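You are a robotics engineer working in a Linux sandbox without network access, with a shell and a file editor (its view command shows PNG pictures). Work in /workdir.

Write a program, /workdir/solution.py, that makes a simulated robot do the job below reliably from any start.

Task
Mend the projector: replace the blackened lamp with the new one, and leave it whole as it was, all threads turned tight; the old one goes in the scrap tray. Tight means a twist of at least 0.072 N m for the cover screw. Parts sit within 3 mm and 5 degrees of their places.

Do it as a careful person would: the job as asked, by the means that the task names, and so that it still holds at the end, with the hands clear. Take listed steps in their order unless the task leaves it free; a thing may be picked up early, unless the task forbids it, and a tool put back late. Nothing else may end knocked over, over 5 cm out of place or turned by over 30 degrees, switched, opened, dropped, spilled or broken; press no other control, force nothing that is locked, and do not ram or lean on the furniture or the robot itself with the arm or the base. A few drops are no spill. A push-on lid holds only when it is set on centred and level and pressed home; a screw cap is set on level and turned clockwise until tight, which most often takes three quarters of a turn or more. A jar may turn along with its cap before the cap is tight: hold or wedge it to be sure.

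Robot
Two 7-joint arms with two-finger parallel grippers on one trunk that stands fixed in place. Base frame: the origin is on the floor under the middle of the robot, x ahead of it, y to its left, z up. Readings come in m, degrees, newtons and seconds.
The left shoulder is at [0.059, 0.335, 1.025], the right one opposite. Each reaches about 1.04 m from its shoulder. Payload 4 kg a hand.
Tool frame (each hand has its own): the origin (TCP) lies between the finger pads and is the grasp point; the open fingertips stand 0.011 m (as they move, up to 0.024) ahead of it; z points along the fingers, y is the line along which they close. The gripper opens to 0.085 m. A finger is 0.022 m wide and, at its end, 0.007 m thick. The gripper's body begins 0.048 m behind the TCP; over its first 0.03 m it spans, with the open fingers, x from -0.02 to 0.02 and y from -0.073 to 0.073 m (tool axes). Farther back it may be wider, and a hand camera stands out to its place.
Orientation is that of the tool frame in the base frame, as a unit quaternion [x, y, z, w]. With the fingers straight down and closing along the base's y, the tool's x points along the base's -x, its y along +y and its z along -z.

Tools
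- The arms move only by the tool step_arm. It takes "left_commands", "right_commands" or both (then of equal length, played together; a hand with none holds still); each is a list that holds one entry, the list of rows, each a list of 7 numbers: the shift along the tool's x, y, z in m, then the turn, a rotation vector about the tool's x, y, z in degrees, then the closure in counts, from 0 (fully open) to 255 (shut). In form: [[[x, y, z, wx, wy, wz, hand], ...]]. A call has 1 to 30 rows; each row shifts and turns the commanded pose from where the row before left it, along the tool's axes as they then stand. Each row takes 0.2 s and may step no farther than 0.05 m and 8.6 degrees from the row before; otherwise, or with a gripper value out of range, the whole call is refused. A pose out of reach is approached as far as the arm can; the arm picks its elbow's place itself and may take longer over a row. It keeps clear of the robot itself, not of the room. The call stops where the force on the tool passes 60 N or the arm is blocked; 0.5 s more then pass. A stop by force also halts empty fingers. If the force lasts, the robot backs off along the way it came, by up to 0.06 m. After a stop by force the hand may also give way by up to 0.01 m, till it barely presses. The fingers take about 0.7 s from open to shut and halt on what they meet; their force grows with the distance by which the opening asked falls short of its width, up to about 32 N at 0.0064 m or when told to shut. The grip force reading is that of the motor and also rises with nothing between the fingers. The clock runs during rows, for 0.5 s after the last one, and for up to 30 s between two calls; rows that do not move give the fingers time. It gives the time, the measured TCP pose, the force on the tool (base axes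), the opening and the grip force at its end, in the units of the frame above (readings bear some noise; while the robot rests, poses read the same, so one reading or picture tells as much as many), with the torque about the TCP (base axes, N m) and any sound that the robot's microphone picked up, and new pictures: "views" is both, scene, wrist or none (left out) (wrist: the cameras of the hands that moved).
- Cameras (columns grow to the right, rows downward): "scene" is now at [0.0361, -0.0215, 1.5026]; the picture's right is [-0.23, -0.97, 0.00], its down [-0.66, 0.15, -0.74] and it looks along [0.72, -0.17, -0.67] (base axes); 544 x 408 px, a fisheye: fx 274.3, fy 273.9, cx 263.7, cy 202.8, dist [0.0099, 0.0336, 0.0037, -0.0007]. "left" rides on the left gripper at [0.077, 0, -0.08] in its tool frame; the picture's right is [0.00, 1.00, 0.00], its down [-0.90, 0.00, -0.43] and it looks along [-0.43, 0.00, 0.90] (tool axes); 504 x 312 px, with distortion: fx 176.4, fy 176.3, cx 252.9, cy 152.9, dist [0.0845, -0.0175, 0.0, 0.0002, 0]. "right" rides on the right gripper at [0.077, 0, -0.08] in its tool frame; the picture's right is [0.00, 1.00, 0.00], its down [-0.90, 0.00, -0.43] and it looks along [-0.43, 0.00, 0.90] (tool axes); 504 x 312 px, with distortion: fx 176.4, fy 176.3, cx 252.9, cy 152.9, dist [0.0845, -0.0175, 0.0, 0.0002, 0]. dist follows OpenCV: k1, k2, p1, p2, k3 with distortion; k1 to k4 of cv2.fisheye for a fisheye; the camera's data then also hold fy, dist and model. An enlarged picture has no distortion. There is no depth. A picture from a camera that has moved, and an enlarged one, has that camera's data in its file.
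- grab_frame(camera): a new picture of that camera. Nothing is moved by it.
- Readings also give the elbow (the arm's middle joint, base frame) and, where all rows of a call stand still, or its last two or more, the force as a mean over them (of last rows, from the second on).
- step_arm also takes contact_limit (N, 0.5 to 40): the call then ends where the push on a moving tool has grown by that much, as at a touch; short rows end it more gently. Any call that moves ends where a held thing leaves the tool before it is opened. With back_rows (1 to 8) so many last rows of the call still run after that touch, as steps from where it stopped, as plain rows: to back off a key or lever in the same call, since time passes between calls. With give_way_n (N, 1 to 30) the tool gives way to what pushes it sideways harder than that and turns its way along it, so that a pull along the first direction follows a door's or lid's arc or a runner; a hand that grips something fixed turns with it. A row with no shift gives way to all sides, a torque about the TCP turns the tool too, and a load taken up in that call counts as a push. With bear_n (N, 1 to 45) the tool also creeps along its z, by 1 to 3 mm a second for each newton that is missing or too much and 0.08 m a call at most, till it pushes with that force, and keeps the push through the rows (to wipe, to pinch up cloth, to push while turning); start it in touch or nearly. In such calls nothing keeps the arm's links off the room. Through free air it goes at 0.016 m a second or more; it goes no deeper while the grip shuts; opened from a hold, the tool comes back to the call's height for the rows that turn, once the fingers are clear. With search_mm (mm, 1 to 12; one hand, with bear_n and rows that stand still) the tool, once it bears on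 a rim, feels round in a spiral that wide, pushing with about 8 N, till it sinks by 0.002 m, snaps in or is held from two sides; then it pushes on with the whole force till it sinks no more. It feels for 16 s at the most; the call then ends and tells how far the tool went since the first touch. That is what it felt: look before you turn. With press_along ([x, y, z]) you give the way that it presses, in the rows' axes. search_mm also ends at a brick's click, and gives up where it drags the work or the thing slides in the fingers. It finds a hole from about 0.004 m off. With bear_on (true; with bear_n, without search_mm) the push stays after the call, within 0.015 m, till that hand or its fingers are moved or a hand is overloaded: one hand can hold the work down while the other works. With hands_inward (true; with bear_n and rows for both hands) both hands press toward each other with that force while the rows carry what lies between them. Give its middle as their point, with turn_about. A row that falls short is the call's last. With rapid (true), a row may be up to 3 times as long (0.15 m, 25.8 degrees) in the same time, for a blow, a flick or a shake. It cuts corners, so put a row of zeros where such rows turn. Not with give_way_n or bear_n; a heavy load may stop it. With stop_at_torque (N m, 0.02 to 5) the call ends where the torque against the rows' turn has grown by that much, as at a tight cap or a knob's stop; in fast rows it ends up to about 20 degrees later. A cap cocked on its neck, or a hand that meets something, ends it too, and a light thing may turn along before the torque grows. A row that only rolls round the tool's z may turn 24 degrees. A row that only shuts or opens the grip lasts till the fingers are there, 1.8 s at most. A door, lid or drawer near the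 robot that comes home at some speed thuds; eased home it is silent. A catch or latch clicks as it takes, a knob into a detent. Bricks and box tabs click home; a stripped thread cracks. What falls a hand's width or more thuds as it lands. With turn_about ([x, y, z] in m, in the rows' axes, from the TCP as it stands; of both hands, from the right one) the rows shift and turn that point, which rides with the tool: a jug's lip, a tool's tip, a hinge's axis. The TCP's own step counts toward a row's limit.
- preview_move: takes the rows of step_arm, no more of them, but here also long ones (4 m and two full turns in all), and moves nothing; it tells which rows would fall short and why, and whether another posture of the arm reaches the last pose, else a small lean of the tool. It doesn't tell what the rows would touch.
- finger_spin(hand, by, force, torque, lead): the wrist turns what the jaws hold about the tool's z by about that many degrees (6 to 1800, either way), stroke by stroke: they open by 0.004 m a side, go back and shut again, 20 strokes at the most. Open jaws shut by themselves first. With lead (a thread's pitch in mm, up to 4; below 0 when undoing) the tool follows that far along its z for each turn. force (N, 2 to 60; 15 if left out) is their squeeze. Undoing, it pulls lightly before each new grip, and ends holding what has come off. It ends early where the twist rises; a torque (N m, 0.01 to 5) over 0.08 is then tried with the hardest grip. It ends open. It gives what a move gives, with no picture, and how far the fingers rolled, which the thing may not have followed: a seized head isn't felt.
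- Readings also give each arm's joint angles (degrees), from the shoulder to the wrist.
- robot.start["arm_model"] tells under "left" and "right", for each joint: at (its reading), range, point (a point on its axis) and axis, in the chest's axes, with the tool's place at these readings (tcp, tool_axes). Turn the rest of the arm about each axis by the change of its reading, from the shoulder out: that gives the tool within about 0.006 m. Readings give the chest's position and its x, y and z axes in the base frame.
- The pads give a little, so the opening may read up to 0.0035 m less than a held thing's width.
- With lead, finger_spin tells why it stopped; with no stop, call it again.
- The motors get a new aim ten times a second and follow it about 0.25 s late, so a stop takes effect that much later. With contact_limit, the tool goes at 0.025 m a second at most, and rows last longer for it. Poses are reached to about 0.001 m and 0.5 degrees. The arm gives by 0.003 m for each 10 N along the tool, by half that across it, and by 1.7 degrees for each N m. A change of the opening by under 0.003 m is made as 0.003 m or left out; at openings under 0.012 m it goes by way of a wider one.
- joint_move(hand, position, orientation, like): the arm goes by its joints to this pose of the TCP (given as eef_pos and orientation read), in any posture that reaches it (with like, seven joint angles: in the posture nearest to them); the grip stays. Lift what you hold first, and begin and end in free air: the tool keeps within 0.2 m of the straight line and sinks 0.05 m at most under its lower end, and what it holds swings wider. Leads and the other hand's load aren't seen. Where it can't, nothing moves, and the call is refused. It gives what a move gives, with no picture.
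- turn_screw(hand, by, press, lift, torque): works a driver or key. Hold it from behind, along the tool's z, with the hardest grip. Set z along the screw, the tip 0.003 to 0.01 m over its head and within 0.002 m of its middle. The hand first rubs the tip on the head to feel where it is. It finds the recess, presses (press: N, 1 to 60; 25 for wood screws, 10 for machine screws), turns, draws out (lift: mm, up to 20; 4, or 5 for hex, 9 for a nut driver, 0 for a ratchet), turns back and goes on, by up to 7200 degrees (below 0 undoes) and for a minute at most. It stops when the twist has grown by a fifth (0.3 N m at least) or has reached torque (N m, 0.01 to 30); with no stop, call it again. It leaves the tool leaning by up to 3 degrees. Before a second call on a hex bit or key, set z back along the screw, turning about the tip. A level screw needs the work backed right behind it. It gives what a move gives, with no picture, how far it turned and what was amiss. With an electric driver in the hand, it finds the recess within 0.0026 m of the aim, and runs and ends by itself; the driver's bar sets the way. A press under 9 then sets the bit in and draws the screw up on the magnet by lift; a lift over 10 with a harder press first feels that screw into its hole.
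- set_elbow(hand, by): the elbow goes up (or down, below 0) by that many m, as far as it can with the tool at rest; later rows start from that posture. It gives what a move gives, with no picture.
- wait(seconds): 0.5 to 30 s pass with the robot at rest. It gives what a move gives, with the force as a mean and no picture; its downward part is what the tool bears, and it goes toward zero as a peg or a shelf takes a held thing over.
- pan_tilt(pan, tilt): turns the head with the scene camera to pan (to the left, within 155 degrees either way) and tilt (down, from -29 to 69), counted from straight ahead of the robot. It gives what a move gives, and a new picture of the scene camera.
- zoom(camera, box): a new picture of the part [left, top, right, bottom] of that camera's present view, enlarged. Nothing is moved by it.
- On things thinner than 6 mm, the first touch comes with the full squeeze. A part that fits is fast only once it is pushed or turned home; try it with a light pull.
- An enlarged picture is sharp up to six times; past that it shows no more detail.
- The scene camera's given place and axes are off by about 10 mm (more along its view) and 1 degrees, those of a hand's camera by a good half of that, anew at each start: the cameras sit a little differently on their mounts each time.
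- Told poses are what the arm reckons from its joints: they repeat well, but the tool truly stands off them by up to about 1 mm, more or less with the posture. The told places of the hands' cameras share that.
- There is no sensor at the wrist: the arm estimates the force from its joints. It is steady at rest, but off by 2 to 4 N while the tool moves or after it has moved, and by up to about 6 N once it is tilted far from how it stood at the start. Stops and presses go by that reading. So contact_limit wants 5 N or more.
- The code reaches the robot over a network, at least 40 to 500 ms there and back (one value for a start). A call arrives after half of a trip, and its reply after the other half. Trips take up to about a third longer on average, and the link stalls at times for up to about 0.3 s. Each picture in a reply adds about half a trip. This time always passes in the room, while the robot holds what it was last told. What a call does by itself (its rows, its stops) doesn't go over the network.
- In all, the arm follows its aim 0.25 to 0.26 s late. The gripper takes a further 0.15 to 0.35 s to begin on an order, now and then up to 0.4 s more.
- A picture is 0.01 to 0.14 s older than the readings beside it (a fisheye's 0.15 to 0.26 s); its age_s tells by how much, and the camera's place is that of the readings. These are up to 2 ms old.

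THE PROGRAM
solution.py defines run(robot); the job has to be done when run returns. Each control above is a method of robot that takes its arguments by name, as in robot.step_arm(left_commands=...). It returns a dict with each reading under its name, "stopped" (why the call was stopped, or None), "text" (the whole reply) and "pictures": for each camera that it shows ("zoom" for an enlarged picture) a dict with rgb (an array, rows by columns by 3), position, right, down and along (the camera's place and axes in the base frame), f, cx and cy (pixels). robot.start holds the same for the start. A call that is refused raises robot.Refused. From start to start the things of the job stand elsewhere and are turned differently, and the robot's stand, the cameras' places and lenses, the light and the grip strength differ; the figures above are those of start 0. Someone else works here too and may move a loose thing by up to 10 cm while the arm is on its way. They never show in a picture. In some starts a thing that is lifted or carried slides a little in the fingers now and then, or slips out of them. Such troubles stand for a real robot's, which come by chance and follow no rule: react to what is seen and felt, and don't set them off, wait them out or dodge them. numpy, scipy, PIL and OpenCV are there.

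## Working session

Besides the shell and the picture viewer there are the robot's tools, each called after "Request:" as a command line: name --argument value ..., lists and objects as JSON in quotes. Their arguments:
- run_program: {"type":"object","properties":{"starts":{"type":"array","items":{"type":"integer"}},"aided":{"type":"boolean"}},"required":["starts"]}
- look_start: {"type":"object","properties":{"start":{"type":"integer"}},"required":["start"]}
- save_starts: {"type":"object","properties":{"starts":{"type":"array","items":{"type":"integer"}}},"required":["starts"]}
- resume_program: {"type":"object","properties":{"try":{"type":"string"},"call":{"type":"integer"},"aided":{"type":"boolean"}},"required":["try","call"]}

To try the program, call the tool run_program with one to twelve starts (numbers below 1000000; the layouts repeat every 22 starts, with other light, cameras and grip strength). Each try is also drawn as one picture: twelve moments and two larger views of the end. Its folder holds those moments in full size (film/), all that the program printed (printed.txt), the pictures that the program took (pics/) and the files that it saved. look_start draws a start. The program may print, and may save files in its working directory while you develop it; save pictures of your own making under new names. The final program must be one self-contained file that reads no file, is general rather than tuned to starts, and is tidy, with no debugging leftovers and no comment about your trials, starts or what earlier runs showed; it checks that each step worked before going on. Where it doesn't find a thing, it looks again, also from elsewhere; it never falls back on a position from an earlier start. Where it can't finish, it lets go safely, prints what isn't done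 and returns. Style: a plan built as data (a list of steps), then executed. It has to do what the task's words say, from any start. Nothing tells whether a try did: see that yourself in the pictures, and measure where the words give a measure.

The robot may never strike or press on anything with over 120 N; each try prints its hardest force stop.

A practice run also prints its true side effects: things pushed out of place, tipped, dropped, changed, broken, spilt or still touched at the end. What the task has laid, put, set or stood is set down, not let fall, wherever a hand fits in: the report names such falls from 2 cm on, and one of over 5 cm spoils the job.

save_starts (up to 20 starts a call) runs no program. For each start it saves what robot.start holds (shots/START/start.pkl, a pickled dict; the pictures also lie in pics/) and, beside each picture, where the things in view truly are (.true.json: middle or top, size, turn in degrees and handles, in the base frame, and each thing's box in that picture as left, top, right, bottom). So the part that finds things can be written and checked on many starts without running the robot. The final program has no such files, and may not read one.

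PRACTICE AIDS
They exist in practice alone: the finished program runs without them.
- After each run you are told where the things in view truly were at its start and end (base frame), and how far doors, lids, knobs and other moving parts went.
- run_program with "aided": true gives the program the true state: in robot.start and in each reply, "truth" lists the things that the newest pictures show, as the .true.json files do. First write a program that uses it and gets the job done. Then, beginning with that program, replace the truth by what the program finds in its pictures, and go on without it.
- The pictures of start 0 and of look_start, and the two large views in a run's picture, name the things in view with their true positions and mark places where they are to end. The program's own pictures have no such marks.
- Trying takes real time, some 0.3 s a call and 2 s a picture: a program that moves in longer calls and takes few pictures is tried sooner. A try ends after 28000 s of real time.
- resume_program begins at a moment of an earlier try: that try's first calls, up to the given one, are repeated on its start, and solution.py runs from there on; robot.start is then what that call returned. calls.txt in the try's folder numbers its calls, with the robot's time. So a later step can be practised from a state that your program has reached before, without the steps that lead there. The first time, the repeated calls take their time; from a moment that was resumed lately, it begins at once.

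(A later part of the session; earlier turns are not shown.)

```bash
cd /workdir && cat src/40_bench*
```

```text
# ---------------------------------------------------------------------------------------------------- the bench

FAIR_MATCH, CLEAR_MATCH, SURE_MATCH = 0.45, 0.6, 0.85
HOVER = 0.085  # a grip begins and ends this far over its place
SPARE_OPENING, PAD_DEPTH, ROOMY = 0.016, 0.012, 0.02
ALL_ROUND, HALF_ROUND = range(0, 360, 15), range(-90, 90, 10)
UPRIGHT_LEANS = (0, 5, -5, 10, -10, 15, -15, 20, -20, 25, -25)

Option = namedtuple("Option", "cost arm pose")


def cheapest(options, trouble):
    option = min(options, key=lambda option: option.cost, default=Option(np.inf, None, None))
    if option.cost == np.inf:
        raise Trouble(trouble)
    return option


def clearance(boxes, obstacles):
    """The least gap between two sets of boxes, up to ROOMY."""
    apart = np.maximum(boxes.min(axis=1)[:, None] - obstacles.max(axis=1), obstacles.min(axis=1) - boxes.max(axis=1)[:, None])
    return min([ROOMY] + [gap_between(boxes[i], obstacles[k]) for i, k in np.argwhere(apart.max(axis=2) < ROOMY)])


def grasps(part):
    """The poses of a hand that holds the part where it rests, each with a cost."""
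    hold, pose = part.hold, part.pose
    if is_upright(pose):
        headings, leans = yaw_of(pose) + np.array(ALL_ROUND if part.is_round(pose) else (0, 180)), UPRIGHT_LEANS
    else:
        headings, leans = bearing(pose[:3, 2]) + np.array(hold.headings), hold.leans
    floor = min(apply(pose, shape.points)[:, 2].min() for shape in part.shapes) + hold.floor_gap
    for (rank, lean), heading in product(enumerate(leans), headings):
        hand = pointing(heading, lean, 180)
        along = hand[:3, 2]
        tips = apply(pose, hold.height * Z) + PAD_DEPTH * along
        tips += along * max(floor + 0.011 * abs(hand[2, 0]) - tips[2], 0) / along[2]
        yield 0.4 * rank, shifted(hand, tips - fingertips_ahead(hold.width) * along)


class Bench:
    """Keeps track of where the things are, looks for them and carries them about."""

    def __init__(self, robot):
        self.arms = [Arm(robot, "left", 1), Arm(robot, "right", -1)]
        self.at_work = None
        self.table = 0.75  # a usual height, till the projector has been seen
        standing = [resting(0.004, [0])]
        standing_or_lying = standing + [resting(0.014, range(0, 360, 20), 90)]
        lamp_hold = Hold(0.0247, 0.036, 0.003, (180, 0), (45, 40, 50, 35, 30, 25, 20, 10, 0))
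        self.projector = Part("projector", PROJECTOR, [resting(DECK_HEIGHT, ALL_ROUND)])
        self.leaflet = Part("leaflet", LEAFLET, [resting(0.137, ALL_ROUND, -60)])
        self.tray = Part("scrap tray", TRAY, [resting(0, HALF_ROUND)])
        self.driver = Part("screwdriver", DRIVER, [resting(0.0155, ALL_ROUND, 83.5)],
                           Hold(0.035, 0.0735, 0.0065, (180,), (15, 10, 20, 5, 25, 0)))
        self.new_lamp = Part("new lamp", [*LAMP_ENDS, lathe(BULB, LIGHT)], standing_or_lying, lamp_hold)
        self.old_lamp = Part("blackened lamp", [*LAMP_ENDS, lathe(BULB, DARK)], standing_or_lying, lamp_hold)
        self.shield = Part("heat shield", SHIELD, standing, Hold(0.039, 0.056, 0.003, (), ()))
        self.cover = Part("cover", COVER, [resting(0.009, HALF_ROUND)], Hold(0.054, 0.054, 0.003, (), ()))
        self.parts = [self.projector, self.leaflet, self.tray, self.driver, self.new_lamp, self.old_lamp, self.shield,
                      self.cover]
        self.fitted = [self.old_lamp, self.shield, self.cover]

    # Going about.

    def rest(self, arm):
        arm.travel(shifted(pointing(35 * arm.side), (0.5, 0.46 * arm.side, self.table + 0.31)), self.table + 0.25)
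        if arm.is_tangled():
            arm.untangle()

    def go(self, arm, pose):
        """One arm works at a time: the other one first goes out of its way."""
        if self.at_work not in (None, arm):
            self.rest(self.at_work)
        if arm.is_tangled():
            self.rest(arm)
        self.at_work = arm
        arm.travel(pose, self.table + 0.25)

    def recover(self):
        """After a mishap: open an empty hand and lift it straight up, clear of everything."""
        for arm in self.arms:
            if not arm.held:
                arm.open_to(min(arm.opening + SPARE_OPENING, FULL_OPENING))
            if arm.pose[2, 3] < self.table + 0.24:
                arm.feel_to(shifted(arm.pose, 0.03 * Z), limit=20)
                arm.move(arm.drawn_in(shifted(arm.pose, (self.table + 0.25 - arm.pose[2, 3]) * Z)))
            if not arm.held:
                arm.open_to(FULL_OPENING)

    def usable_arms(self):
        return [arm for arm in self.arms if arm.held] or self.arms

    def obstacles(self, *but):
        return np.array([box for part in self.parts if part.pose is not None and part not in but
                         for box in part.boxes(part.pose)])

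    def effort(self, arm, pose, opening, obstacles, rise=HOVER):
        """What it costs to bring the hand down to the pose: infinity where that is out of reach or too tight."""
        strain = arm.strain(pose) + arm.strain(shifted(pose, rise * Z))
        if strain == np.inf:
            return np.inf
        boxes = apply(pose, [shape.box for shape in HAND + fingers(opening)])
        gap = clearance(boxes, obstacles)
        return strain + 3 * (1 - gap / ROOMY) if gap > 0.003 and boxes[..., 2].min() > self.table else np.inf

    # Finding things.

    def note(self, part, pose):
        part.pose = pose
        if part is self.projector:
            self.table = pose[2, 3] - DECK_HEIGHT
            for inner in self.fitted:
                inner.pose = pose

    def what_hides(self, part):
        but = [part, self.tray, *(self.fitted if part is self.projector else [])]
        return [(other.shapes, other.pose) for other in self.parts if other.pose is not None and other not in but]

    def add_what_hides(self, view, arm, part):
        view.in_the_way = view.in_the_way[:1] + self.what_hides(part)
        if arm.held not in (None, part):
            view.in_the_way.append((arm.held.shapes, view.hand @ arm.grip))

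    def viewpoint(self, part, pose, point, away, slants):
        """The easiest hand pose for a clear look at a point of the part, from that far and at one of the slants."""
        obstacles, hiding, options = self.obstacles(), self.what_hides(part), []
        for arm, heading, slant in product(self.usable_arms(), ALL_ROUND, slants):
            eye, hand = point - away * pointing(heading, slant)[:3, 2], pointing(heading, slant + 10, 180)
            hand = shifted(hand, eye - apply(hand, arm.mount[:3, 3]))
            cost = self.effort(arm, hand, FULL_OPENING, obstacles, 0) + slants.index(slant)
            if cost < np.inf:
                cost += 2 * distance(arm.pose[:3, 3], eye) + abs(arm.posture(hand).twist - arm.twist) / 180
                options.append(Option(cost + 6 * (1 - part.share_in_sight(pose, eye, hiding)), arm, hand))
        return cheapest(options, f"no hand can look at the {part.name}")

    def examine(self, arm, part, guess):
        """Match the part in an enlarged picture of where it is thought to be."""
        marks, middle, radius = part.shapes, apply(guess, part.middle), part.radius
        if part is self.projector:
            marks = DECK + [shape for inner in self.fitted for shape in inner.shapes]
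            middle, radius = apply(guess, 0.04 * Z), 0.06
        view = arm.look(middle, radius + 0.012)
        self.add_what_hides(view, arm, part)
        guesses = [turned_about(guess, middle, angle * Z) for angle in ([0] if part.is_round(guess) else [0, -7, 7])]
        if len(part.stances) > 1:
            guesses += part.poses_at([*middle[:2], self.table])
        return locate(view, marks, guesses, 0.02, part.slack)

    def candidates(self, arm, part, views, centre, radius):
        """What looks like the part in the views, and still does so when enlarged; best first."""
        for view in views:
            self.add_what_hides(view, arm, part)
        found = []
        for rough in sightings(views, part, np.array([*centre[:2], self.table]), radius)[:3]:
            if best(found).score < SURE_MATCH and rough.score > 0.25:
                found.append(self.examine(arm, part, rough.pose))
        return [match for match in ranked(found) if match.score > FAIR_MATCH]

    def verify(self, part, matches):
        """Go close to each of the matches, till one of them proves to be the part."""
        for match in matches:
            try:
                option = self.viewpoint(part, match.pose, apply(match.pose, part.middle), 0.22 + 2 * part.radius, (30, 45, 15))
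            except Trouble:
                continue
            self.go(option.arm, option.pose)
            match = self.examine(option.arm, part, match.pose)
            if match.score > CLEAR_MATCH:
                self.note(part, match.pose)
                return True
        return False

    def lookouts(self, arm):
        """Poses from which the arm's camera overlooks the table: first from the front, then from above."""
        poses = [shifted(pointing(10 * arm.side, 17), (0.53, 0.2 * arm.side, self.table + 0.32))]
        for heading in arm.side * np.array([-25, 10, 40]):
            over = apply(turn(heading * Z), 0.58 * X) + [*arm.shoulder[:2], self.table + 0.35]
            poses.append(shifted(pointing(heading, 25, 180), over))
        return poses

    def search(self, *parts):
        """Look for the parts from one lookout after the other.  The leaflet only matters if it is in view."""
        missing = list(parts)
        tour = [Option(0.4 * (rank > 0), arm, pose) for arm in self.usable_arms() for rank, pose in enumerate(self.lookouts(arm))]
        while any(part is not self.leaflet for part in missing):
            if not tour:
                raise Trouble("found no " + " and no ".join(part.name for part in missing))
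            centre = 0.65 * X if self.projector.pose is None else self.projector.centre
            tour.sort(key=lambda stop: stop.cost + distance(stop.pose[:2, 3], centre[:2]))
            _, arm, pose = tour.pop(0)
            self.go(arm, pose)
            views = [arm.picture(left, top, 300) for top, left in product((0, 126), (0, 204))] + [arm.picture()]
            doubtful = {}
            for part in list(missing):
                if part is self.projector:
                    matches = self.candidates(arm, part, views[-1:], centre, 0.7)
                else:
                    matches = [] if self.projector in missing else self.candidates(arm, part, views, self.projector.centre, 0.5)
                if best(matches).score > SURE_MATCH:
                    self.note(part, matches[0].pose)
                    missing.remove(part)
                elif part is not self.leaflet:
                    doubtful[part] = matches
            for part, matches in doubtful.items():
                if self.verify(part, [match for match in matches if match.score > CLEAR_MATCH or len(tour) < 7]):
                    missing.remove(part)

    def confirm(self, arm, part):
        """Make sure of where the part is: someone may have moved it."""
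        match = self.examine(arm, part, part.pose)
        if match.score > CLEAR_MATCH:
            self.note(part, match.pose)
        elif not self.verify(part, self.candidates(arm, part, [arm.picture()], part.centre, 0.14) + [match]):
            self.search(part)

    def approach(self, thing, plan, lookout):
        """Go and look at the thing from the lookout for the planned option; plan anew if it is elsewhere."""
        for _ in range(4):
            option, expected = plan(), thing.pose
            self.go(option.arm, lookout(option))
            looked_from = option.arm.pose
            self.confirm(option.arm, thing)
            if is_near(expected, thing.pose, 0.012, 10) and option.arm.is_at(looked_from, 0.01, 3):
                return option.arm, thing.pose @ inverse(expected) @ option.pose
        raise Trouble(f"the {thing.name} is not where it was seen")

    def free_spots(self, part):
        """Places near the projector where the table or the board is bare and has room for the part, best first."""
        cell, centre = 0.005, np.array([*self.projector.centre[:2], self.table])
        spots = spots_round(centre, 0.5, cell)
        room, merit = np.zeros(spots.shape[:2]), np.zeros(spots.shape[:2])
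        others = [other for other in self.parts if other.pose is not None and other not in [part, self.leaflet]]
        for arm in self.arms:
            reach = np.linalg.norm((spots - arm.shoulder)[..., :2], axis=2)
            if distance(arm.shoulder[:2], (part.centre if part.pose is not None else arm.pose[:3, 3])[:2]) > 0.87 or any(
                    other.held for other in self.arms if other is not arm):
                continue
            self.go(arm, self.lookouts(arm)[0])
            view = arm.picture()
            pixels, image = view.project(spots), cv2.GaussianBlur(view.rgb, (0, 0), 1)
            colours = np.log(0.02 + np.dstack([pick_up_pixels(image[..., channel], pixels) for channel in range(3)]))
            for thing in (self.projector, self.driver):
                if thing.pose is None:
                    continue
                away = np.linalg.norm((spots - thing.centre)[..., :2], axis=2) - thing.radius
                ring = view.shows(pixels, 3) & (away > 0) & (away < thing.radius)
                if ring.any():
                    difference = colours - np.median(colours[ring], axis=0)
                    bare = view.shows(pixels, 3) & (np.ptp(difference, axis=2) < 0.16) & (abs(difference[..., 1]) < 0.35)
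                    room = np.maximum(room, cell * cv2.distanceTransform(np.uint8(bare), cv2.DIST_L2, 5))
            merit += (reach > 0.42) & (reach < 0.7)
        apart = np.min([np.linalg.norm((spots - other.centre)[..., :2], axis=2) - other.radius for other in others], axis=0)
        needed = part.radius + 0.005 if part is self.cover else 0.045
        merit = np.where((merit > 0) & (np.minimum(room, apart) > needed), np.minimum(room, needed + 0.03)
                         + 0.5 * np.minimum(apart, 0.14) - 0.1 * np.linalg.norm(spots - centre, axis=2), -np.inf)
        found = []
        while len(found) < 12 and merit.max() > -np.inf:
            found.append(spots.reshape(-1, 3)[merit.argmax()])
            merit[np.linalg.norm(spots - found[-1], axis=2) < 0.06] = -np.inf
        return found

    # Carrying things.  A place is a pose of the part, relative to an anchor, or in the base frame without one.

    def choose_place(self, arm, part, grip, anchor, places):
        base, obstacles = np.eye(4) if anchor is None else anchor.pose, self.obstacles(part, self.tray)
        options = [Option(self.effort(arm, base @ place @ inverse(grip), part.hold.width + SPARE_OPENING, obstacles)
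                          + rank / len(places), arm, base @ place) for rank, place in enumerate(places)]
        return min(options, key=lambda option: option.cost, default=Option(np.inf, arm, None))

    def choose_grasp(self, part, anchor, places):
        obstacles, opening = self.obstacles(part), part.hold.width + SPARE_OPENING
        options, whole = [Option(cost + self.effort(arm, pose, opening, obstacles), arm, pose)
                          for cost, pose in grasps(part) for arm in self.arms], []
        for option in sorted(options, key=lambda option: option.cost):
            if option.cost >= min([np.inf] + [other.cost for other in whole]) or len(whole) > 20:
                break
            onward = self.choose_place(option.arm, part, inverse(option.pose) @ part.pose, anchor, places).cost
            if onward < np.inf:
                whole.append(option._replace(cost=option.cost + onward))
        return cheapest(whole, f"no hand can take the {part.name} to its place")

    def take(self, part, anchor, places):
        """Pick the part up, with a grip that suits one of the places, and return the arm."""
        for arm in self.arms:
            if arm.held is part:
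                return arm
            arm.open_to(FULL_OPENING)
        arm, grasp = self.approach(self.projector if part in self.fitted else part,
                                   lambda: self.choose_grasp(part, anchor, places),
                                   lambda option: shifted(option.pose, HOVER * Z))
        arm.open_to(part.hold.width + SPARE_OPENING)
        arm.move(shifted(grasp, 0.05 * Z))
        if arm.feel_to(shifted(grasp, 0.004 * Z)):
            raise Trouble(f"something is in the way of the fingers at the {part.name}")
        arm.settle(grasp)
        arm.open_to(0)
        if not -0.005 < arm.opening - part.hold.width < 0.004:
            raise Trouble(f"the fingers did not get the {part.name}")
        arm.held, arm.grip = part, inverse(arm.pose) @ part.pose
        if arm.feel_to(shifted(arm.pose, 0.025 * Z), 0.003, 14):
            arm.feel_to(grasp)
            arm.held = None
            raise Trouble(f"the {part.name} is still held fast")
        self.fitted = [inner for inner in self.fitted if inner is not part]
        part.origin = part.pose
        part.pose = None
        arm.move(shifted(grasp, HOVER * Z))
        return arm

    def check_grip(self, arm):
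        """Measure how the part sits in the fingers: it may have slid or swung between them."""
        part, pads = arm.held, (fingertips_ahead(arm.opening) - PAD_DEPTH) * Z
        view = arm.look(apply(arm.pose @ arm.grip, part.middle), 1.1 * part.radius)
        slack = freedom((2, 1, 2), (1, 3, 2), view.hand[:3, :3])
        guesses = [view.hand @ shifted(turned_about(arm.grip, pads, swing * Y), (across, 0, along))
                   for swing, across, along in product(range(-20, 21, 4), (-0.004, 0, 0.004), (-0.004, 0, 0.004, 0.008))]
        rough = ranked(Match(guess, score(view, part.shapes, guess)) for guess in guesses)
        match = best(fit([view], part.shapes, pose, slack, (14, 10, 6, 4, 3, 2, 1.5))
                     for pose in [view.hand @ arm.grip] + [match.pose for match in rough[:4]])
        if match.score > 0.4:
            arm.grip = inverse(view.hand) @ match.pose

    def put(self, arm, anchor, places):
        """Set the held part down on the best of the places, let go and look whether it is there."""
        part = arm.held

        def plan():
            return cheapest([self.choose_place(arm, part, arm.grip, anchor, places)], f"no place for the {part.name}")

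        def hand_at(place, lift):
            return shifted(place @ inverse(arm.grip), lift * Z)

        def beside(option):
            hand = hand_at(option.pose, HOVER + 0.01)
            return arm.drawn_in(shifted(hand, -1.2 * part.hold.width * unit(hand[:3, 0] * [1, 1, 0])))

        if anchor is None:
            place = plan().pose
            self.go(arm, hand_at(place, HOVER))
        else:
            place = self.approach(anchor, plan, beside)[1]
        self.check_grip(arm)
        arm.move(hand_at(place, HOVER))
        if not arm.feel_to(hand_at(place, 0.022)):
            arm.settle(hand_at(place, 0.018))
            arm.touch_down(0.028)
        if anchor is self.projector:
            self.push_home(arm, hand_at(place, 0))
        elif abs(arm.pose[2, 3] - hand_at(place, 0)[2, 3]) > 0.009:
            raise Trouble(f"the {part.name} does not rest on the table")
        part.pose, arm.held = arm.pose @ arm.grip, None
        arm.open_to(part.hold.width + SPARE_OPENING)
        arm.feel_to(shifted(arm.pose, 0.04 * Z))
        arm.move(hand_at(place, HOVER))
        arm.open_to(FULL_OPENING)
        if anchor is self.projector:
            self.fitted.append(part)
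            self.confirm(arm, self.projector)
        else:
            part.pose = shifted(place, (part.pose - place)[2, 3] * Z)
            self.confirm(arm, part)

    def push_home(self, arm, home):
        """Feel the held part into its seat, if it stands on the rim, and press it down."""
        if 0.002 < arm.pose[2, 3] - home[2, 3] < 0.018:
            arm.play(arm.still() * 3, search_mm=4, **arm.pressing(10))
        else:
            arm.play(arm.still() * 4, **arm.pressing(10))
        if arm.pose[2, 3] - home[2, 3] > 0.002:
            raise Trouble(f"the {arm.held.name} does not go into its seat")

    def carry(self, part, anchor, places):
        self.put(self.take(part, anchor, places), anchor, places)
```

```bash
cd /workdir && cat src/50_job* src/60_plan*
```

```text
# ---------------------------------------------------------------------------------------------------- the job

LOOSEN, TIGHTEN = 1, -1  # the way a screw turns, seen from above
BIT_OFFSET = -9  # from a screw's slots to the heading of a hand whose driver fits them
ENOUGH_TURN = 24  # with the driver: this frees a tight screw, and takes a snug one well past the twist asked for
STROKE = 270


class Screw:
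    def __init__(self, post):
        self.hole = np.array([*np.multiply(post, MM), COVER_TOP])  # in the projector's frame
        self.slots = None  # their bearing in that frame, when last seen
        self.driven = 0  # how far the driver has turned it since the fingers last did
        self.seated = None  # how far its head is felt over the cover when it is screwed in


class Job(Bench):
    def __init__(self, robot):
        super().__init__(robot)
        self.screws = [Screw(post) for post in POSTS]
        self.driver_home = None

    def hole_of(self, screw):
        return apply(self.projector.pose, screw.hole)

    # The steps of the plan.

    def get_ready(self):
        for arm in self.arms:
            self.rest(arm)
            arm.calibrate()

    def survey(self):
        self.search(self.projector, self.leaflet, self.tray, self.driver, self.new_lamp)

    def free_the_driver(self):
        """If the new lamp stands too close to the screwdriver for the fingers, move it away."""
        if not self.can_carry(self.driver, None, [self.driver.pose]):
            self.bring_nearer(self.new_lamp)

    def set_aside(self, name):
        part = getattr(self, name)
        yaw = yaw_of(self.projector.pose)
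        self.carry(part, None, [frame(spot) @ turn((yaw + extra) * Z) @ part.stances[0].pose
                                for spot in self.free_spots(part) for extra in (0, 30, -30, 60, -60)])

    def scrap_old_lamp(self):
        self.carry(self.old_lamp, self.tray, [frame((x, 0, 0.004)) @ turn(yaw * Z)
                                              for x in (0, 0.025, -0.025) for yaw in ALL_ROUND])

    def fit_lamp(self):
        lamp, seats = self.new_lamp, [turn(yaw * Z) for yaw in ALL_ROUND]
        for _ in range(3):
            if lamp.pose is None or is_upright(lamp.pose) and self.can_carry(lamp, self.projector, seats):
                return self.carry(lamp, self.projector, seats)
            self.bring_nearer(lamp)
        raise Trouble("the new lamp cannot be stood up within reach")

    def refit(self, name):
        self.carry(getattr(self, name), self.projector, [np.eye(4)])

    def drive_screws(self, way):
        """Turn both screws with the driver, till their slots are seen to have gone round far enough."""
        for attempt in range(5):
            self.put_driver_back()
            for screw in self.screws:
                if way * screw.driven < ENOUGH_TURN:
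                    before, screw.slots = screw.slots, self.slots_of(screw)
                    if before is not None:
                        screw.driven += way * (wrapped(way * (screw.slots - before) - 30, 90) + 30)
            to_do = [screw for screw in self.screws if way * screw.driven < ENOUGH_TURN]
            if not to_do:
                return
            if attempt == 4:
                raise Trouble("the driver does not turn the screws")
            arm = self.take(self.driver, None, [self.driver.pose])
            if self.driver_home is None:
                self.driver_home = self.driver.origin
            for screw in to_do:
                self.drive(arm, screw, way, attempt)

    def undo_screw(self, number):
        screw = self.screws[number]
        for strokes in (7, 4, 4):
            if self.spin(screw, LOOSEN, [STROKE] * strokes) > 0.002:
                return
        raise Trouble("the screw does not come up")

    def run_screw_in(self, number):
        """Spin the screw in, till it is down and the fingers slip on it."""
        screw = self.screws[number]
        for strokes in (8, 4, 4):
            if self.spin(screw, TIGHTEN, [STROKE] * strokes) < 0.0008:
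                before = self.slots_of(screw)
                self.spin(screw, TIGHTEN, [225])
                if abs(wrapped(self.slots_of(screw) - before, 90)) < 12:
                    return
        raise Trouble("the screw does not go down")

    def withdraw(self):
        for arm in self.arms:
            self.rest(arm)

    # The lamp.

    def can_carry(self, part, anchor, places):
        try:
            return bool(self.choose_grasp(part, anchor, places))
        except Trouble:
            return False

    def bring_nearer(self, lamp):
        """Stand the lamp on a free spot; if no grip allows that, lay it there so that the next grip will."""
        spots = self.free_spots(lamp)
        standing, lying = (stance.pose for stance in lamp.stances)
        places = [frame(spot) @ turn(yaw * Z) @ standing for spot in spots for yaw in range(0, 360, 30)]
        if not self.can_carry(lamp, None, places):
            arm = min(self.arms, key=lambda arm: distance(arm.shoulder, lamp.centre))
            places = [frame(spot) @ turn((arm.bearing_to(spot) + 180 + extra) * Z) @ shifted(lying, -0.03 * X)
                      for spot in spots for extra in (0, 20, -20)]
        self.carry(lamp, None, places)

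    # The screws.

    def slots_of(self, screw):
        """Look straight down into the screw's head, and return the bearing of its slots."""
        def plan():
            return self.viewpoint(self.projector, self.projector.pose, self.hole_of(screw), 0.155, (0,))

        arm = self.approach(self.projector, plan, lambda option: option.pose)[0]
        head = self.projector.pose @ frame(screw.hole + HEAD_HEIGHT * Z)
        match = locate(arm.look(head[:3, 3], 0.01), CROSS, [head @ turn(angle * Z) for angle in range(0, 90, 6)],
                       0.002, lambda pose: freedom((1, 1, 0), (0, 0, 4)))
        if match.score < 0.3:
            raise Trouble("the slots of the screw cannot be made out")
        return yaw_of(inverse(head) @ match.pose)

    def spin(self, screw, way, strokes):
        """Turn the screw with the fingertips, and return how far its head then stands over its seat."""
        def plan():
            hole, options = self.hole_of(screw), []
            for arm, tilt in product(self.arms, range(12)):
                hand = pointing(arm.bearing_to(hole), tilt, 180)
                hand = shifted(hand, hole - fingertips_ahead(0) * hand[:3, 2])
                options.append(Option(arm.strain(hand) + arm.strain(shifted(hand, 0.012 * Z)) + 5 * tilt, arm, hand))
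            return cheapest(options, "no hand reaches the screw")

        def feel(pose):
            """The height at which the shut fingertips touch something near the pose."""
            arm.open_to(0)
            arm.move(shifted(pose, 0.013 * Z))
            if not arm.touch_down(0.018):
                raise Trouble("the cover is not where it was seen")
            height = arm.pose[2, 3]
            arm.move(shifted(pose, 0.013 * Z))
            return height

        for arm in self.arms:
            arm.open_to(FULL_OPENING)
        arm, hand = self.approach(self.projector, plan, lambda option: option.arm.drawn_in(shifted(option.pose, 0.035 * Z)))
        top = feel(shifted(hand, 0.021 * unit(apply(self.projector.pose, COVER_TOP * Z) - self.hole_of(screw))))
        arm.move(shifted(hand, 0.013 * Z))
        if screw.seated is None:
            screw.seated = feel(hand) - top
        screw.slots, screw.driven = None, 0
        lean = np.hypot(*hand[:2, 2])
        grasp = shifted(hand, (top - hand[2, 3] + 0.0009 + 0.009 * lean) * Z) @ turn(way * STROKE / 2 * Z)
        arm.open_to(0.019)
        arm.roll_to(grasp, way)
        arm.feel_to(shifted(grasp, MM * Z), 0.002)
        arm.settle(grasp)
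        for angle in strokes:
            arm.open_to(0)
            if arm.opening > 0.003:
                arm.roll_to(grasp @ turn(-way * angle * Z), -way)
            lost_hold = arm.opening < 0.003
            arm.open_to(0.019)
            arm.roll_to(grasp, way)
            if lost_hold:
                break
        arm.move(shifted(grasp, 0.012 * Z))
        arm.roll_to(hand, -way)
        height = feel(hand) - top - screw.seated
        arm.move(arm.drawn_in(shifted(hand, 0.035 * Z)))
        arm.open_to(FULL_OPENING)
        return height

    def drive(self, arm, screw, way, attempt):
        """Set the upright driver into the screw, and swing the hand round it."""
        def stood(lift, heading):
            hand = pointing(heading, 68)
            hand = turn(swing_between(hand[:3, :3] @ arm.grip[:3, 2], Z)) @ hand
            return shifted(hand, self.hole_of(screw) + (HEAD_HEIGHT + lift) * Z - apply(hand, arm.grip[:3, 3]))

        def entry():
            return arm.bearing_to(self.hole_of(screw)) - 60 * arm.side

        def short_of_cover(option):
            middle = apply(self.projector.pose, COVER_TOP * Z) + apply(turn(entry() * Z), (-0.08, 0, 0.045))
            return shifted(option.pose, middle - self.hole_of(screw))

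        self.approach(self.projector, lambda: Option(0, arm, stood(0.03, entry())), short_of_cover)
        arm.move(stood(0.02, entry()))
        hole, aligned = self.hole_of(screw), yaw_of(self.projector.pose) + screw.slots + BIT_OFFSET - way * 4
        for stroke, quarter in product((55, 42, 30), (0, 1, -1)):
            middle = entry() + 25 * arm.side
            start = middle + wrapped(aligned + way * stroke / 2 - middle, 90) - way * stroke / 2 + 90 * quarter * arm.side
            there = arc(arm.pose, hole, start - entry(), 20)
            ends = [entry() - start, entry() - start - way * stroke]
            if all(-35 < -arm.side * end < 125 for end in ends) and arm.can_follow(there + arc(stood(0, start), hole, way * (stroke + 3), 15)):
                break
        else:
            raise Trouble("the arm cannot swing the driver round the screw")
        arm.play(arm.rows(arc(arm.pose, hole, start - entry(), 6)))
        try:
            self.check_grip(arm)
            arm.move(stood(0.008, start))
            arm.settle(stood(0.004, start))
            arm.touch_down(0.01, 5)
            tip = apply(arm.pose, arm.grip[:3, 3])
            arm.play(arm.still() * 2 + arm.rows(arc(arm.pose, tip, way * stroke, 2.5)), **arm.pressing(6))
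            arm.play(arm.rows(arc(arm.pose, tip, -way * 5, 2.5)))
        finally:
            arm.feel_to(shifted(arm.pose, 0.012 * Z), 0.002, 30)
            arm.move(shifted(arm.pose, 0.02 * Z))
            arm.play(arm.rows(arc(arm.pose, hole, wrapped(entry() - bearing(arm.pose[:3, 2])), 6)))

    def put_driver_back(self):
        for arm in self.arms:
            if arm.held is self.driver:
                self.put(arm, None, [self.driver_home])
                self.driver_home = None


# ---------------------------------------------------------------------------------------------------- the plan

Step = namedtuple("Step", "task action arguments")
ATTEMPTS = 4

PLAN = [
    Step("set up the hand cameras", Job.get_ready, ()),
    Step("find the projector, the scrap tray, the screwdriver and the new lamp", Job.survey, ()),
    Step("make room round the screwdriver", Job.free_the_driver, ()),
    Step("break the cover screws loose", Job.drive_screws, (LOOSEN,)),
    Step("undo the first screw", Job.undo_screw, (0,)),
    Step("undo the second screw", Job.undo_screw, (1,)),
    Step("take the cover off", Job.set_aside, ("cover",)),
    Step("take the heat shield off", Job.set_aside, ("shield",)),
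    Step("put the blackened lamp in the scrap tray", Job.scrap_old_lamp, ()),
    Step("fit the new lamp", Job.fit_lamp, ()),
    Step("put the heat shield back", Job.refit, ("shield",)),
    Step("put the cover back", Job.refit, ("cover",)),
    Step("run the first screw in", Job.run_screw_in, (0,)),
    Step("run the second screw in", Job.run_screw_in, (1,)),
    Step("tighten the cover screws", Job.drive_screws, (TIGHTEN,)),
    Step("take the hands clear", Job.withdraw, ()),
]


def perform(job, step, refused):
    """Carry the step out, beginning it anew after a mishap.  Returns what went wrong last, or None."""
    trouble = None
    for _ in range(ATTEMPTS):
        try:
            if trouble:
                job.recover()
            return step.action(job, *step.arguments)
        except (Trouble, refused) as mishap:
            trouble = mishap
    return trouble


def run(robot):
    job = Job(robot)
    for number, step in enumerate(PLAN):
        trouble = perform(job, step, robot.Refused)
        if trouble:
            print(f"Could not {step.task}: {trouble}.")
            return
    print("The projector is mended.")
```

```bash
cd /workdir && cat dev/hooks.py; cat lg.sh build.sh; ls; ls tries | tail -15
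```

```text
# ======== DEV HOOKS
import builtins, time, os, traceback
from PIL import Image
np.set_printoptions(precision=4,suppress=True,linewidth=200)
T0=time.time(); STATE={'t':0,'truth':{},'n':0,'calls':0,'last':{}}
def log(*a):
    with open('log.txt','a') as f: builtins.print('%5.0f c%d'%(STATE['t'],STATE['calls']),*a,file=f)
def print(*a): builtins.print(*a); log(*a)
class Proxy:
    def __init__(s,r): s.r=r; s.start=r.start; s.Refused=r.Refused
    def __getattr__(s,n):
        f=getattr(s.r,n)
        def g(**k):
            r=f(**k); STATE['calls']+=1; STATE['t']=r.get('t',STATE['t'])
            if 't' in r and 'left_eef_pos' in r: STATE['last']=r
            if r.get('truth'):
                STATE['truth']={}
                for t in r['truth']:
                    if 'centre' in t: STATE['truth'].setdefault(t['name'],[]).append(t)
            if n=='step_arm':
                h='left' if 'left_commands' in k else 'right'
                ex=' | '.join(l for l in r['text'].split('\n') if not l.startswith(('left_','right_','t:','chest','head','right joints','left joints','stopped')))
                o={a:b for a,b in k.items() if 'commands' not in a and a!='press_along'}
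                if VERBOSE or STATE.get('more',0)>0 or r['stopped'] or ex.strip() or 'bear_n' in k:
                    log('   ',h,len(k[h+'_commands'][0]),o,r[h+'_eef_pos'],'F',r[h+'_contact_force'],'T',r[h+'_ft_torque'][2],'w',r[h+'_gripper_width'],'g',r[h+'_grip_force'],'j',[round(a) for a in r[h+'_joint angles']],(r['stopped'] or '')[:70],ex[:200])
            if n=='step_arm': STATE['more']=2 if 'bear_n' in k and len(k[h+'_commands'][0])>10 else STATE.get('more',0)-1
            if n=='joint_move': log('    JOINT_MOVE',r[k['hand']+'_joint angles'])
            if n=='preview_move': log('    preview',r['text'][:120])
            if n=='zoom': STATE['pic']=r['pictures']['zoom']
            return r
        return g
VERBOSE=False
TN={'projector':('projector',(-.0595,0,.0028)),'new lamp':('lamp',(0,0,.0285)),'blackened lamp':('blackened lamp',(0,0,.0285)),'scrap tray':('scrap tray',(0,0,.0125)),'screwdriver':('stubby screwdriver',(-.0028,0,.0477)),'heat shield':('heat shield',(0,0,.033)),'cover':('lamp cover',(0,0,.0358))}
def versus(part,pose):
    if pose is None or part.name not in TN: return ''
    n,c=TN[part.name]; t=STATE['truth'].get(n)
    if not t: return 'no truth'
    t=t[0]; return 'err %s yaw %.1f/%s tilt %.1f/%s'%(((apply(pose,c)-t['centre'])*1000).round(1),wrapped(yaw_of(pose)),t['yaw'],angle_between(pose[:3,2],Z),t['tilt'])
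def keep(view,shapes,pose,tag):
    im=view.raw.copy(); STATE['n']+=1
    if pose is not None:
        for t,_,px,n in outline(view,shapes,pose,5):
            for u in px:
                if abs(u)<3000: cv2.circle(im,(int(round(u.real)),int(round(u.imag))),0,(0,255,0),-1)
    n='v%03d_%s'%(STATE['n'],tag.replace(' ','')); Image.fromarray(im).save(n+'.jpg',quality=90)
    import pickle; pickle.dump(dict(pic=view.pic,hand=view.hand,camera=view.camera,pose=pose,truth=STATE['truth']),open(n+'.pkl','wb')); return n[:4]
_vi=View.__init__
def vi(s,p,h,m): _vi(s,p,h,m); s.raw=p['rgb']; s.pic=p; STATE['view']=s
View.__init__=vi
_loc=locate
def locate(view,shapes,*a):
    m=_loc(view,shapes,*a); STATE['loc']=(view,shapes,m); return m
_fit=fit
def fit(views,*a,**k):
    m=_fit(views,*a,**k); STATE.setdefault('fits',[]).append(m.score); return m
def wrap(cls,name,after=None,before=None):
    f=getattr(cls,name)
    def g(s,*a,**k):
        if before: before(s,*a)
        r=f(s,*a,**k)
        if after: after(s,r,*a)
        return r
    setattr(cls,name,g)
def a_ex(s,m,arm,part,guess):
    v,sh,_=STATE['loc']; log('  examine',arm.name,part.name,keep(v,sh,m.pose,part.name),'score %.2f'%m.score,m.pose[:3,3],'d %.2f'%distance(v.eye,m.pose[:3,3]),versus(part,m.pose))
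wrap(Bench,'examine',a_ex)
def b_cg(s,arm): STATE['grip']=arm.grip; STATE['fits']=[]
def a_cg(s,r,arm):
    v=STATE['view']; D=inverse(STATE['grip'])@arm.grip; p=arm.held
    log('  grip',p.name,keep(v,p.shapes,v.hand@arm.grip,'grip'),'sc %.2f'%max(STATE['fits']),'moved',((arm.grip-STATE['grip'])[:3,3]*1000).round(1),'turn',turn_of(arm.grip@inverse(STATE['grip'])).round(1),'w',arm.opening,'new',versus(p,v.hand@arm.grip))
wrap(Bench,'check_grip',a_cg,b_cg)
wrap(Arm,'calibrate',lambda s,r:log('  mount',s.name,((inverse(CAMERA_MOUNT)@s.mount)[:3,3]*1000).round(1),turn_of(inverse(CAMERA_MOUNT)@s.mount).round(2),'%.2f'%STATE['fits'][-1]))
_si=sightings
def sightings(views,part,*a):
    t=time.time(); r=_si(views,part,*a); log('  sightings',part.name,'%.1fs'%(time.time()-t),keep(views[-1],part.shapes,r[0].pose if r else None,'wide'),[(round(m.score,2),apply(m.pose,part.middle).round(3).tolist()) for m in r[:3]]); return r
def hand(arm,p): return '%s %s tilt %.0f posture %s'%(arm.name,p[:3,3],angle_between(p[:3,2],-Z),np.round(arm.posture(p),3))
wrap(Bench,'choose_grasp',lambda s,o,part,*a:log('  grasp',part.name,'cost %.1f'%o.cost,hand(o.arm,o.pose)))
wrap(Bench,'take',lambda s,arm,part,*a:log('  taken',part.name,'w',arm.opening,'g',STATE['last'][arm.name+'_grip_force'],'j',STATE['last'][arm.name+'_joint angles']))
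wrap(Bench,'free_spots',lambda s,r,part:log('  spots',keep(STATE['view'],[],None,'spots'),[p[:2].round(2).tolist() for p in r]))
wrap(Bench,'push_home',lambda s,r,arm,home:log('  home',((arm.pose-home)[:3,3]*1000).round(1)),lambda s,arm,home:log('  touched',((arm.pose-home)[:3,3]*1000).round(1),hand(arm,home)))
def tscrew(job,screw):
    h=job.hole_of(screw); return [(t['yaw'],t['tilt'],t['foot_top_z'][1],((np.array(t['centre'])-h)[:2]*1000).round(1).tolist()) for t in STATE['truth'].get('cover screw',[]) if distance(t['centre'][:2],h[:2])<.02]
def a_sl(s,r,screw):
    v,sh,m=STATE['loc']; log('  slots',s.screws.index(screw),keep(v,sh,m.pose,'slots'),'score %.2f'%m.score,'bearing %.1f'%((r+yaw_of(s.projector.pose))%90),'off',((m.pose[:2,3]-s.hole_of(screw)[:2])*1000).round(1),'true',[t[0]%90 for t in tscrew(s,screw)],tscrew(s,screw))
wrap(Job,'slots_of',a_sl)
wrap(Job,'spin',lambda s,r,screw,way,st:log('  spin',s.screws.index(screw),way,len(st),'height %.1f seated %.1f'%(r*1000,screw.seated*1000)))
_run=run
def run(robot):
    global PLAN
    def mk(st):
        def act(job,*a):
            STATE['job']=job; log('STEP',st.task,'real %.0f'%(time.time()-T0))
            try: getattr(job,st.action.__name__)(*a)
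            except Trouble as e: log('TROUBLE',e,[f.name for f in traceback.extract_tb(e.__traceback__)][1:]); raise
        return st._replace(action=act)
    PLAN=[mk(s) for i,s in enumerate(PLAN) if KEEP(i)]
    try: _run(Proxy(robot))
    except Exception: log(traceback.format_exc()); raise
    log('END real %.0f'%(time.time()-T0))
KEEP=lambda i:True
#!/bin/bash
# lg.sh RUN START FROMPATTERN [grep -v pattern] [head]
sed -n "/$3/,\$p" /workdir/runs/$1_start$2/log.txt | grep -Ev "${4:-sightings}" | sed -E 's/ stopped in row ([0-9]+) \((left|right) hand\): the force on the tool.*/ TOUCH \1/; s/  +/ /g' | cut -c1-${W:-190} | head -${5:-60}
#!/bin/bash
# ./build.sh final | ./build.sh dev ['extra python']
cd /workdir; cat src/*.py > solution.py
if [ "$1" = dev ]; then cat dev/hooks.py >> solution.py; echo -e "$2" >> solution.py; fi
python3 -m py_compile solution.py && wc -l solution.py
__pycache__
big.py
build.sh
dev
last.sh
lay.py
lay2.py
lg.sh
mk.sh
mont.py
pics
runs
shots
solution.py
src
start0ls: cannot access 'tries': No such file or directory
```

```bash
cd /workdir && ls runs | tail -12; cat runs/035_start1/log.txt | cut -c1-220 | tail -30
```

```text
034_start0
034_start13
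035_start1
035_start10
035_start13
035_start16
035_start19
035_start2
035_start20
035_start21
035_start3
035_start6
    try: _run(Proxy(robot))
         ~~~~^^^^^^^^^^^^^^
  File "solution.py", line 1327, in run
    trouble = perform(job, step, robot.Refused)
  File "solution.py", line 1318, in perform
    return step.action(job, *step.arguments)
           ~~~~~~~~~~~^^^^^^^^^^^^^^^^^^^^^^
  File "solution.py", line 1426, in act
    try: getattr(job,st.action.__name__)(*a)
         ~~~~~~~~~~~~~~~~~~~~~~~~~~~~~~~^^^^
  File "solution.py", line 1085, in survey
    self.search(self.projector, self.leaflet, self.tray, self.driver, self.new_lamp)
    ~~~~~~~~~~~^^^^^^^^^^^^^^^^^^^^^^^^^^^^^^^^^^^^^^^^^^^^^^^^^^^^^^^^^^^^^^^^^^^^^
  File "solution.py", line 881, in search
    if self.verify(part, [match for match in matches if match.score > CLEAR_MATCH or len(tour) < 7]):
       ~~~~~~~~~~~^^^^^^^^^^^^^^^^^^^^^^^^^^^^^^^^^^^^^^^^^^^^^^^^^^^^^^^^^^^^^^^^^^^^^^^^^^^^^^^^^^
  File "solution.py", line 839, in verify
    option = self.viewpoint(part, match.pose, apply(match.pose, part.middle), 0.22 + 2 * part.radius, (30, 45, 15))
  File "solution.py", line 806, in viewpoint
    cost = self.effort(arm, hand, FULL_OPENING, obstacles, 0) + slants.index(slant)
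           ~~~~~~~~~~~^^^^^^^^^^^^^^^^^^^^^^^^^^^^^^^^^^^^^^^
  File "solution.py", line 779, in effort
    gap = clearance(boxes, obstacles)
  File "solution.py", line 696, in clearance
    apart = np.maximum(boxes.min(axis=1)[:, None] - obstacles.max(axis=1), obstacles.min(axis=1) - boxes.max(axis=1)[:, None])
                                                    ~~~~~~~~~~~~~^^^^^^^^
    return umr_maximum(a, axis, None, out, keepdims, initial, where)
numpy.exceptions.AxisError: axis 1 is out of bounds for array of dimension 1
```

```bash
cd /workdir && for s in 2 10 20; do echo "=== $s"; W=200 ./lg.sh 035 $s 'STEP put the blackened' 'sightings' 50; done
```

```text
=== 2
 557 c308 STEP put the blackened lamp in the scrap tray real 601
 557 c308 grasp blackened lamp cost 1.1 left [0.6102 0.0917 0.8543] tilt 0 posture [ 0.618 49.289 64.444 -52.554]
 565 c312 examine left projector v054 score 0.75 [0.6101 0.0911 0.8069] d 0.23 err [-0.3 -0.2 -0.3] yaw -75.9/-76.0 tilt 0.0/0
 578 c320 taken blackened lamp w 0.0248 g 30.1 j [34.4, 45.5, 24.9, 60.3, -18.1, 77.7, 63.6]
 585 c324 examine left scrap tray v055 score 0.99 [0.6702 0.3802 0.7386] d 0.23 err [-0.8 0.2 -0.9] yaw 57.6/-122.0 tilt 0.0/0
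 585 c325 grip blackened lamp v056 sc 0.66 moved [-1.5 0.3 1. ] turn [-0.3 -0.3 0. ] w 0.0248 new err [-0.6 -1.4 -1.5] yaw 57.6/57.0 tilt 0.5/0
 600 c332 left 29 {'contact_limit': 6} [0.6715, 0.3815, 0.7918] F [0.5, 0.2, -0.4] T 0.08 w 0.0248 g 30.3 j [16, 62, 48, 68, -44, 68, -27] TOUCH 24
 607 c337 examine left blackened lamp v057 score 0.88 [0.6707 0.3812 0.7431] d 0.23 err [-1.3 -0.8 -0.4] yaw 57.6/57.0 tilt 0.0/0
 607 c337 STEP fit the new lamp real 647
 618 c341 spots v058 [[0.6, -0.24], [0.67, -0.23], [0.59, -0.18]]
 618 c341 TROUBLE no hand can take the new lamp to its place ['fit_lamp', 'bring_nearer', 'carry', 'g', 'take', 'approach', '<lambda>', 'g', 'choose_grasp', 'cheapest']
 618 c341 STEP fit the new lamp real 654
 618 c342 spots v059 [[0.6, -0.24], [0.67, -0.23], [0.59, -0.18], [0.71, -0.19]]
 618 c342 TROUBLE no hand can take the new lamp to its place ['fit_lamp', 'bring_nearer', 'carry', 'g', 'take', 'approach', '<lambda>', 'g', 'choose_grasp', 'cheapest']
 618 c342 Could not fit the new lamp: no hand can take the new lamp to its place.
 618 c342 END real 654
=== 10
 531 c302 STEP put the blackened lamp in the scrap tray real 618
 531 c302 grasp blackened lamp cost 1.1 left [0.5645 0.3849 0.8535] tilt 0 posture [ 0.526 38.126 52.154 -50.92 ]
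 537 c306 examine left projector v059 score 0.72 [0.5649 0.3845 0.807 ] d 0.24 err [-0.1 -1.3 -0.2] yaw -45.1/-45.0 tilt 0.0/0
 551 c314 taken blackened lamp w 0.0248 g 31.8 j [1.7, 31.9, 12.7, 83.4, -7.1, 65.4, 57.1]
 557 c318 examine left scrap tray v060 score 0.99 [0.4798 0.6564 0.7383] d 0.24 err [-0.2 -0.6 -1.2] yaw -40.7/-41.0 tilt 0.0/0
 557 c319 grip blackened lamp v061 sc 0.79 moved [-1.6 -0.3 1.5] turn [ 0.4 -0.6 1.2] w 0.0248 new err [ 0. -0.3 -1.4] yaw -42.0/-41.0 tilt 0.9/0
 572 c326 left 29 {'contact_limit': 6} [0.4809, 0.655, 0.7918] F [1.1, -0.9, -0.2] T -0.17 w 0.0248 g 32.4 j [-30, 47, 14, 87, -14, 49, 89] TOUCH 23
 579 c331 examine left blackened lamp v062 score 0.62 [0.4797 0.6554 0.7421] d 0.24 err [-0.3 -0.6 -1.4] yaw -40.7/-40.0 tilt 0.0/0
 579 c331 STEP fit the new lamp real 663
 585 c334 spots v063 [[0.75, 0.23]]
 585 c334 TROUBLE no hand can take the new lamp to its place ['fit_lamp', 'bring_nearer', 'carry', 'g', 'take', 'approach', '<lambda>', 'g', 'choose_grasp', 'cheapest']
 585 c334 STEP fit the new lamp real 667
 585 c335 spots v064 [[0.75, 0.23]]
 585 c335 TROUBLE no hand can take the new lamp to its place ['fit_lamp', 'bring_nearer', 'carry', 'g', 'take', 'approach', '<lambda>', 'g', 'choose_grasp', 'cheapest']
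 585 c335 Could not fit the new lamp: no hand can take the new lamp to its place.
 585 c335 END real 668
=== 20
 654 c313 STEP put the blackened lamp in the scrap tray real 699
 654 c313 grasp blackened lamp cost 5.1 right [ 0.7021 -0.1161 0.8531] tilt 20 posture [ 0.655 56.566 65.238 -83.61 ]
 664 c317 examine right projector v049 score 0.75 [ 0.7044 -0.1184 0.8059] d 0.24 err [-1.2 -0.3 -1.3] yaw -77.7/-78.0 tilt 0.0/0
 679 c325 taken blackened lamp w 0.0248 g 26.9 j [16.3, 55.7, -32.3, 47.0, 46.6, 82.4, -90.0]
 685 c329 examine right scrap tray v050 score 0.98 [0.6747 0.1693 0.7381] d 0.25 err [-1.3 -0.7 -1.4] yaw 80.1/-100.0 tilt 0.0/0
 685 c330 grip blackened lamp v051 sc 0.84 moved [-9.4 -0.1 -4.4] turn [ 0.1 -12.1 0.2] w 0.0248 new err [-4.5 -2.7 -1. ] yaw 5.6/5.0 tilt 12.1/0
 702 c337 right 29 {'contact_limit': 6} [0.672, 0.1676, 0.7895] F [-1.0, 1.5, 0.1] T -0.01 w 0.0248 g 26.9 j [24, 66, -37, 64, 65, 35, -45] TOUCH 24
 710 c342 examine right blackened lamp v052 score 0.24 [0.6495 0.1497 0.7522] d 0.23 err [ 3.4 14.3 -3.8] yaw -10.9/-46.0 tilt 90.0/90
 710 c344 examine right blackened lamp v054 score 0.69 [0.6942 0.1484 0.7513] d 0.23 err [ 0. -1.8 -4.7] yaw -135.0/-46.0 tilt 90.0/90
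 710 c345 examine right blackened lamp v055 score 0.31 [0.7244 0.154 0.7531] d 0.23 err [48.8 -4.5 -2.9] yaw -93.2/-46.0 tilt 90.0/90
 710 c346 examine right blackened lamp v056 score 0.28 [0.6327 0.1941 0.7527] d 0.23 no truth
 720 c350 examine right blackened lamp v057 score 0.72 [0.6981 0.1469 0.7494] d 0.29 err [ 3.5 -2.7 -6.6] yaw -136.5/-46.0 tilt 90.0/90
 720 c350 STEP fit the new lamp real 755
 728 c353 spots v058 [[0.5, -0.56], [0.54, -0.18], [0.56, -0.56]]
 728 c353 TROUBLE no hand can take the new lamp to its place ['fit_lamp', 'bring_nearer', 'carry', 'g', 'take', 'approach', '<lambda>', 'g', 'choose_grasp', 'cheapest']
 728 c353 STEP fit the new lamp real 760
 728 c354 spots v059 [[0.5, -0.56], [0.54, -0.18], [0.56, -0.56]]
 728 c354 TROUBLE no hand can take the new lamp to its place ['fit_lamp', 'bring_nearer', 'carry', 'g', 'take', 'approach', '<lambda>', 'g', 'choose_grasp', 'cheapest']
 728 c354 Could not fit the new lamp: no hand can take the new lamp to its place.
 728 c354 END real 761
```

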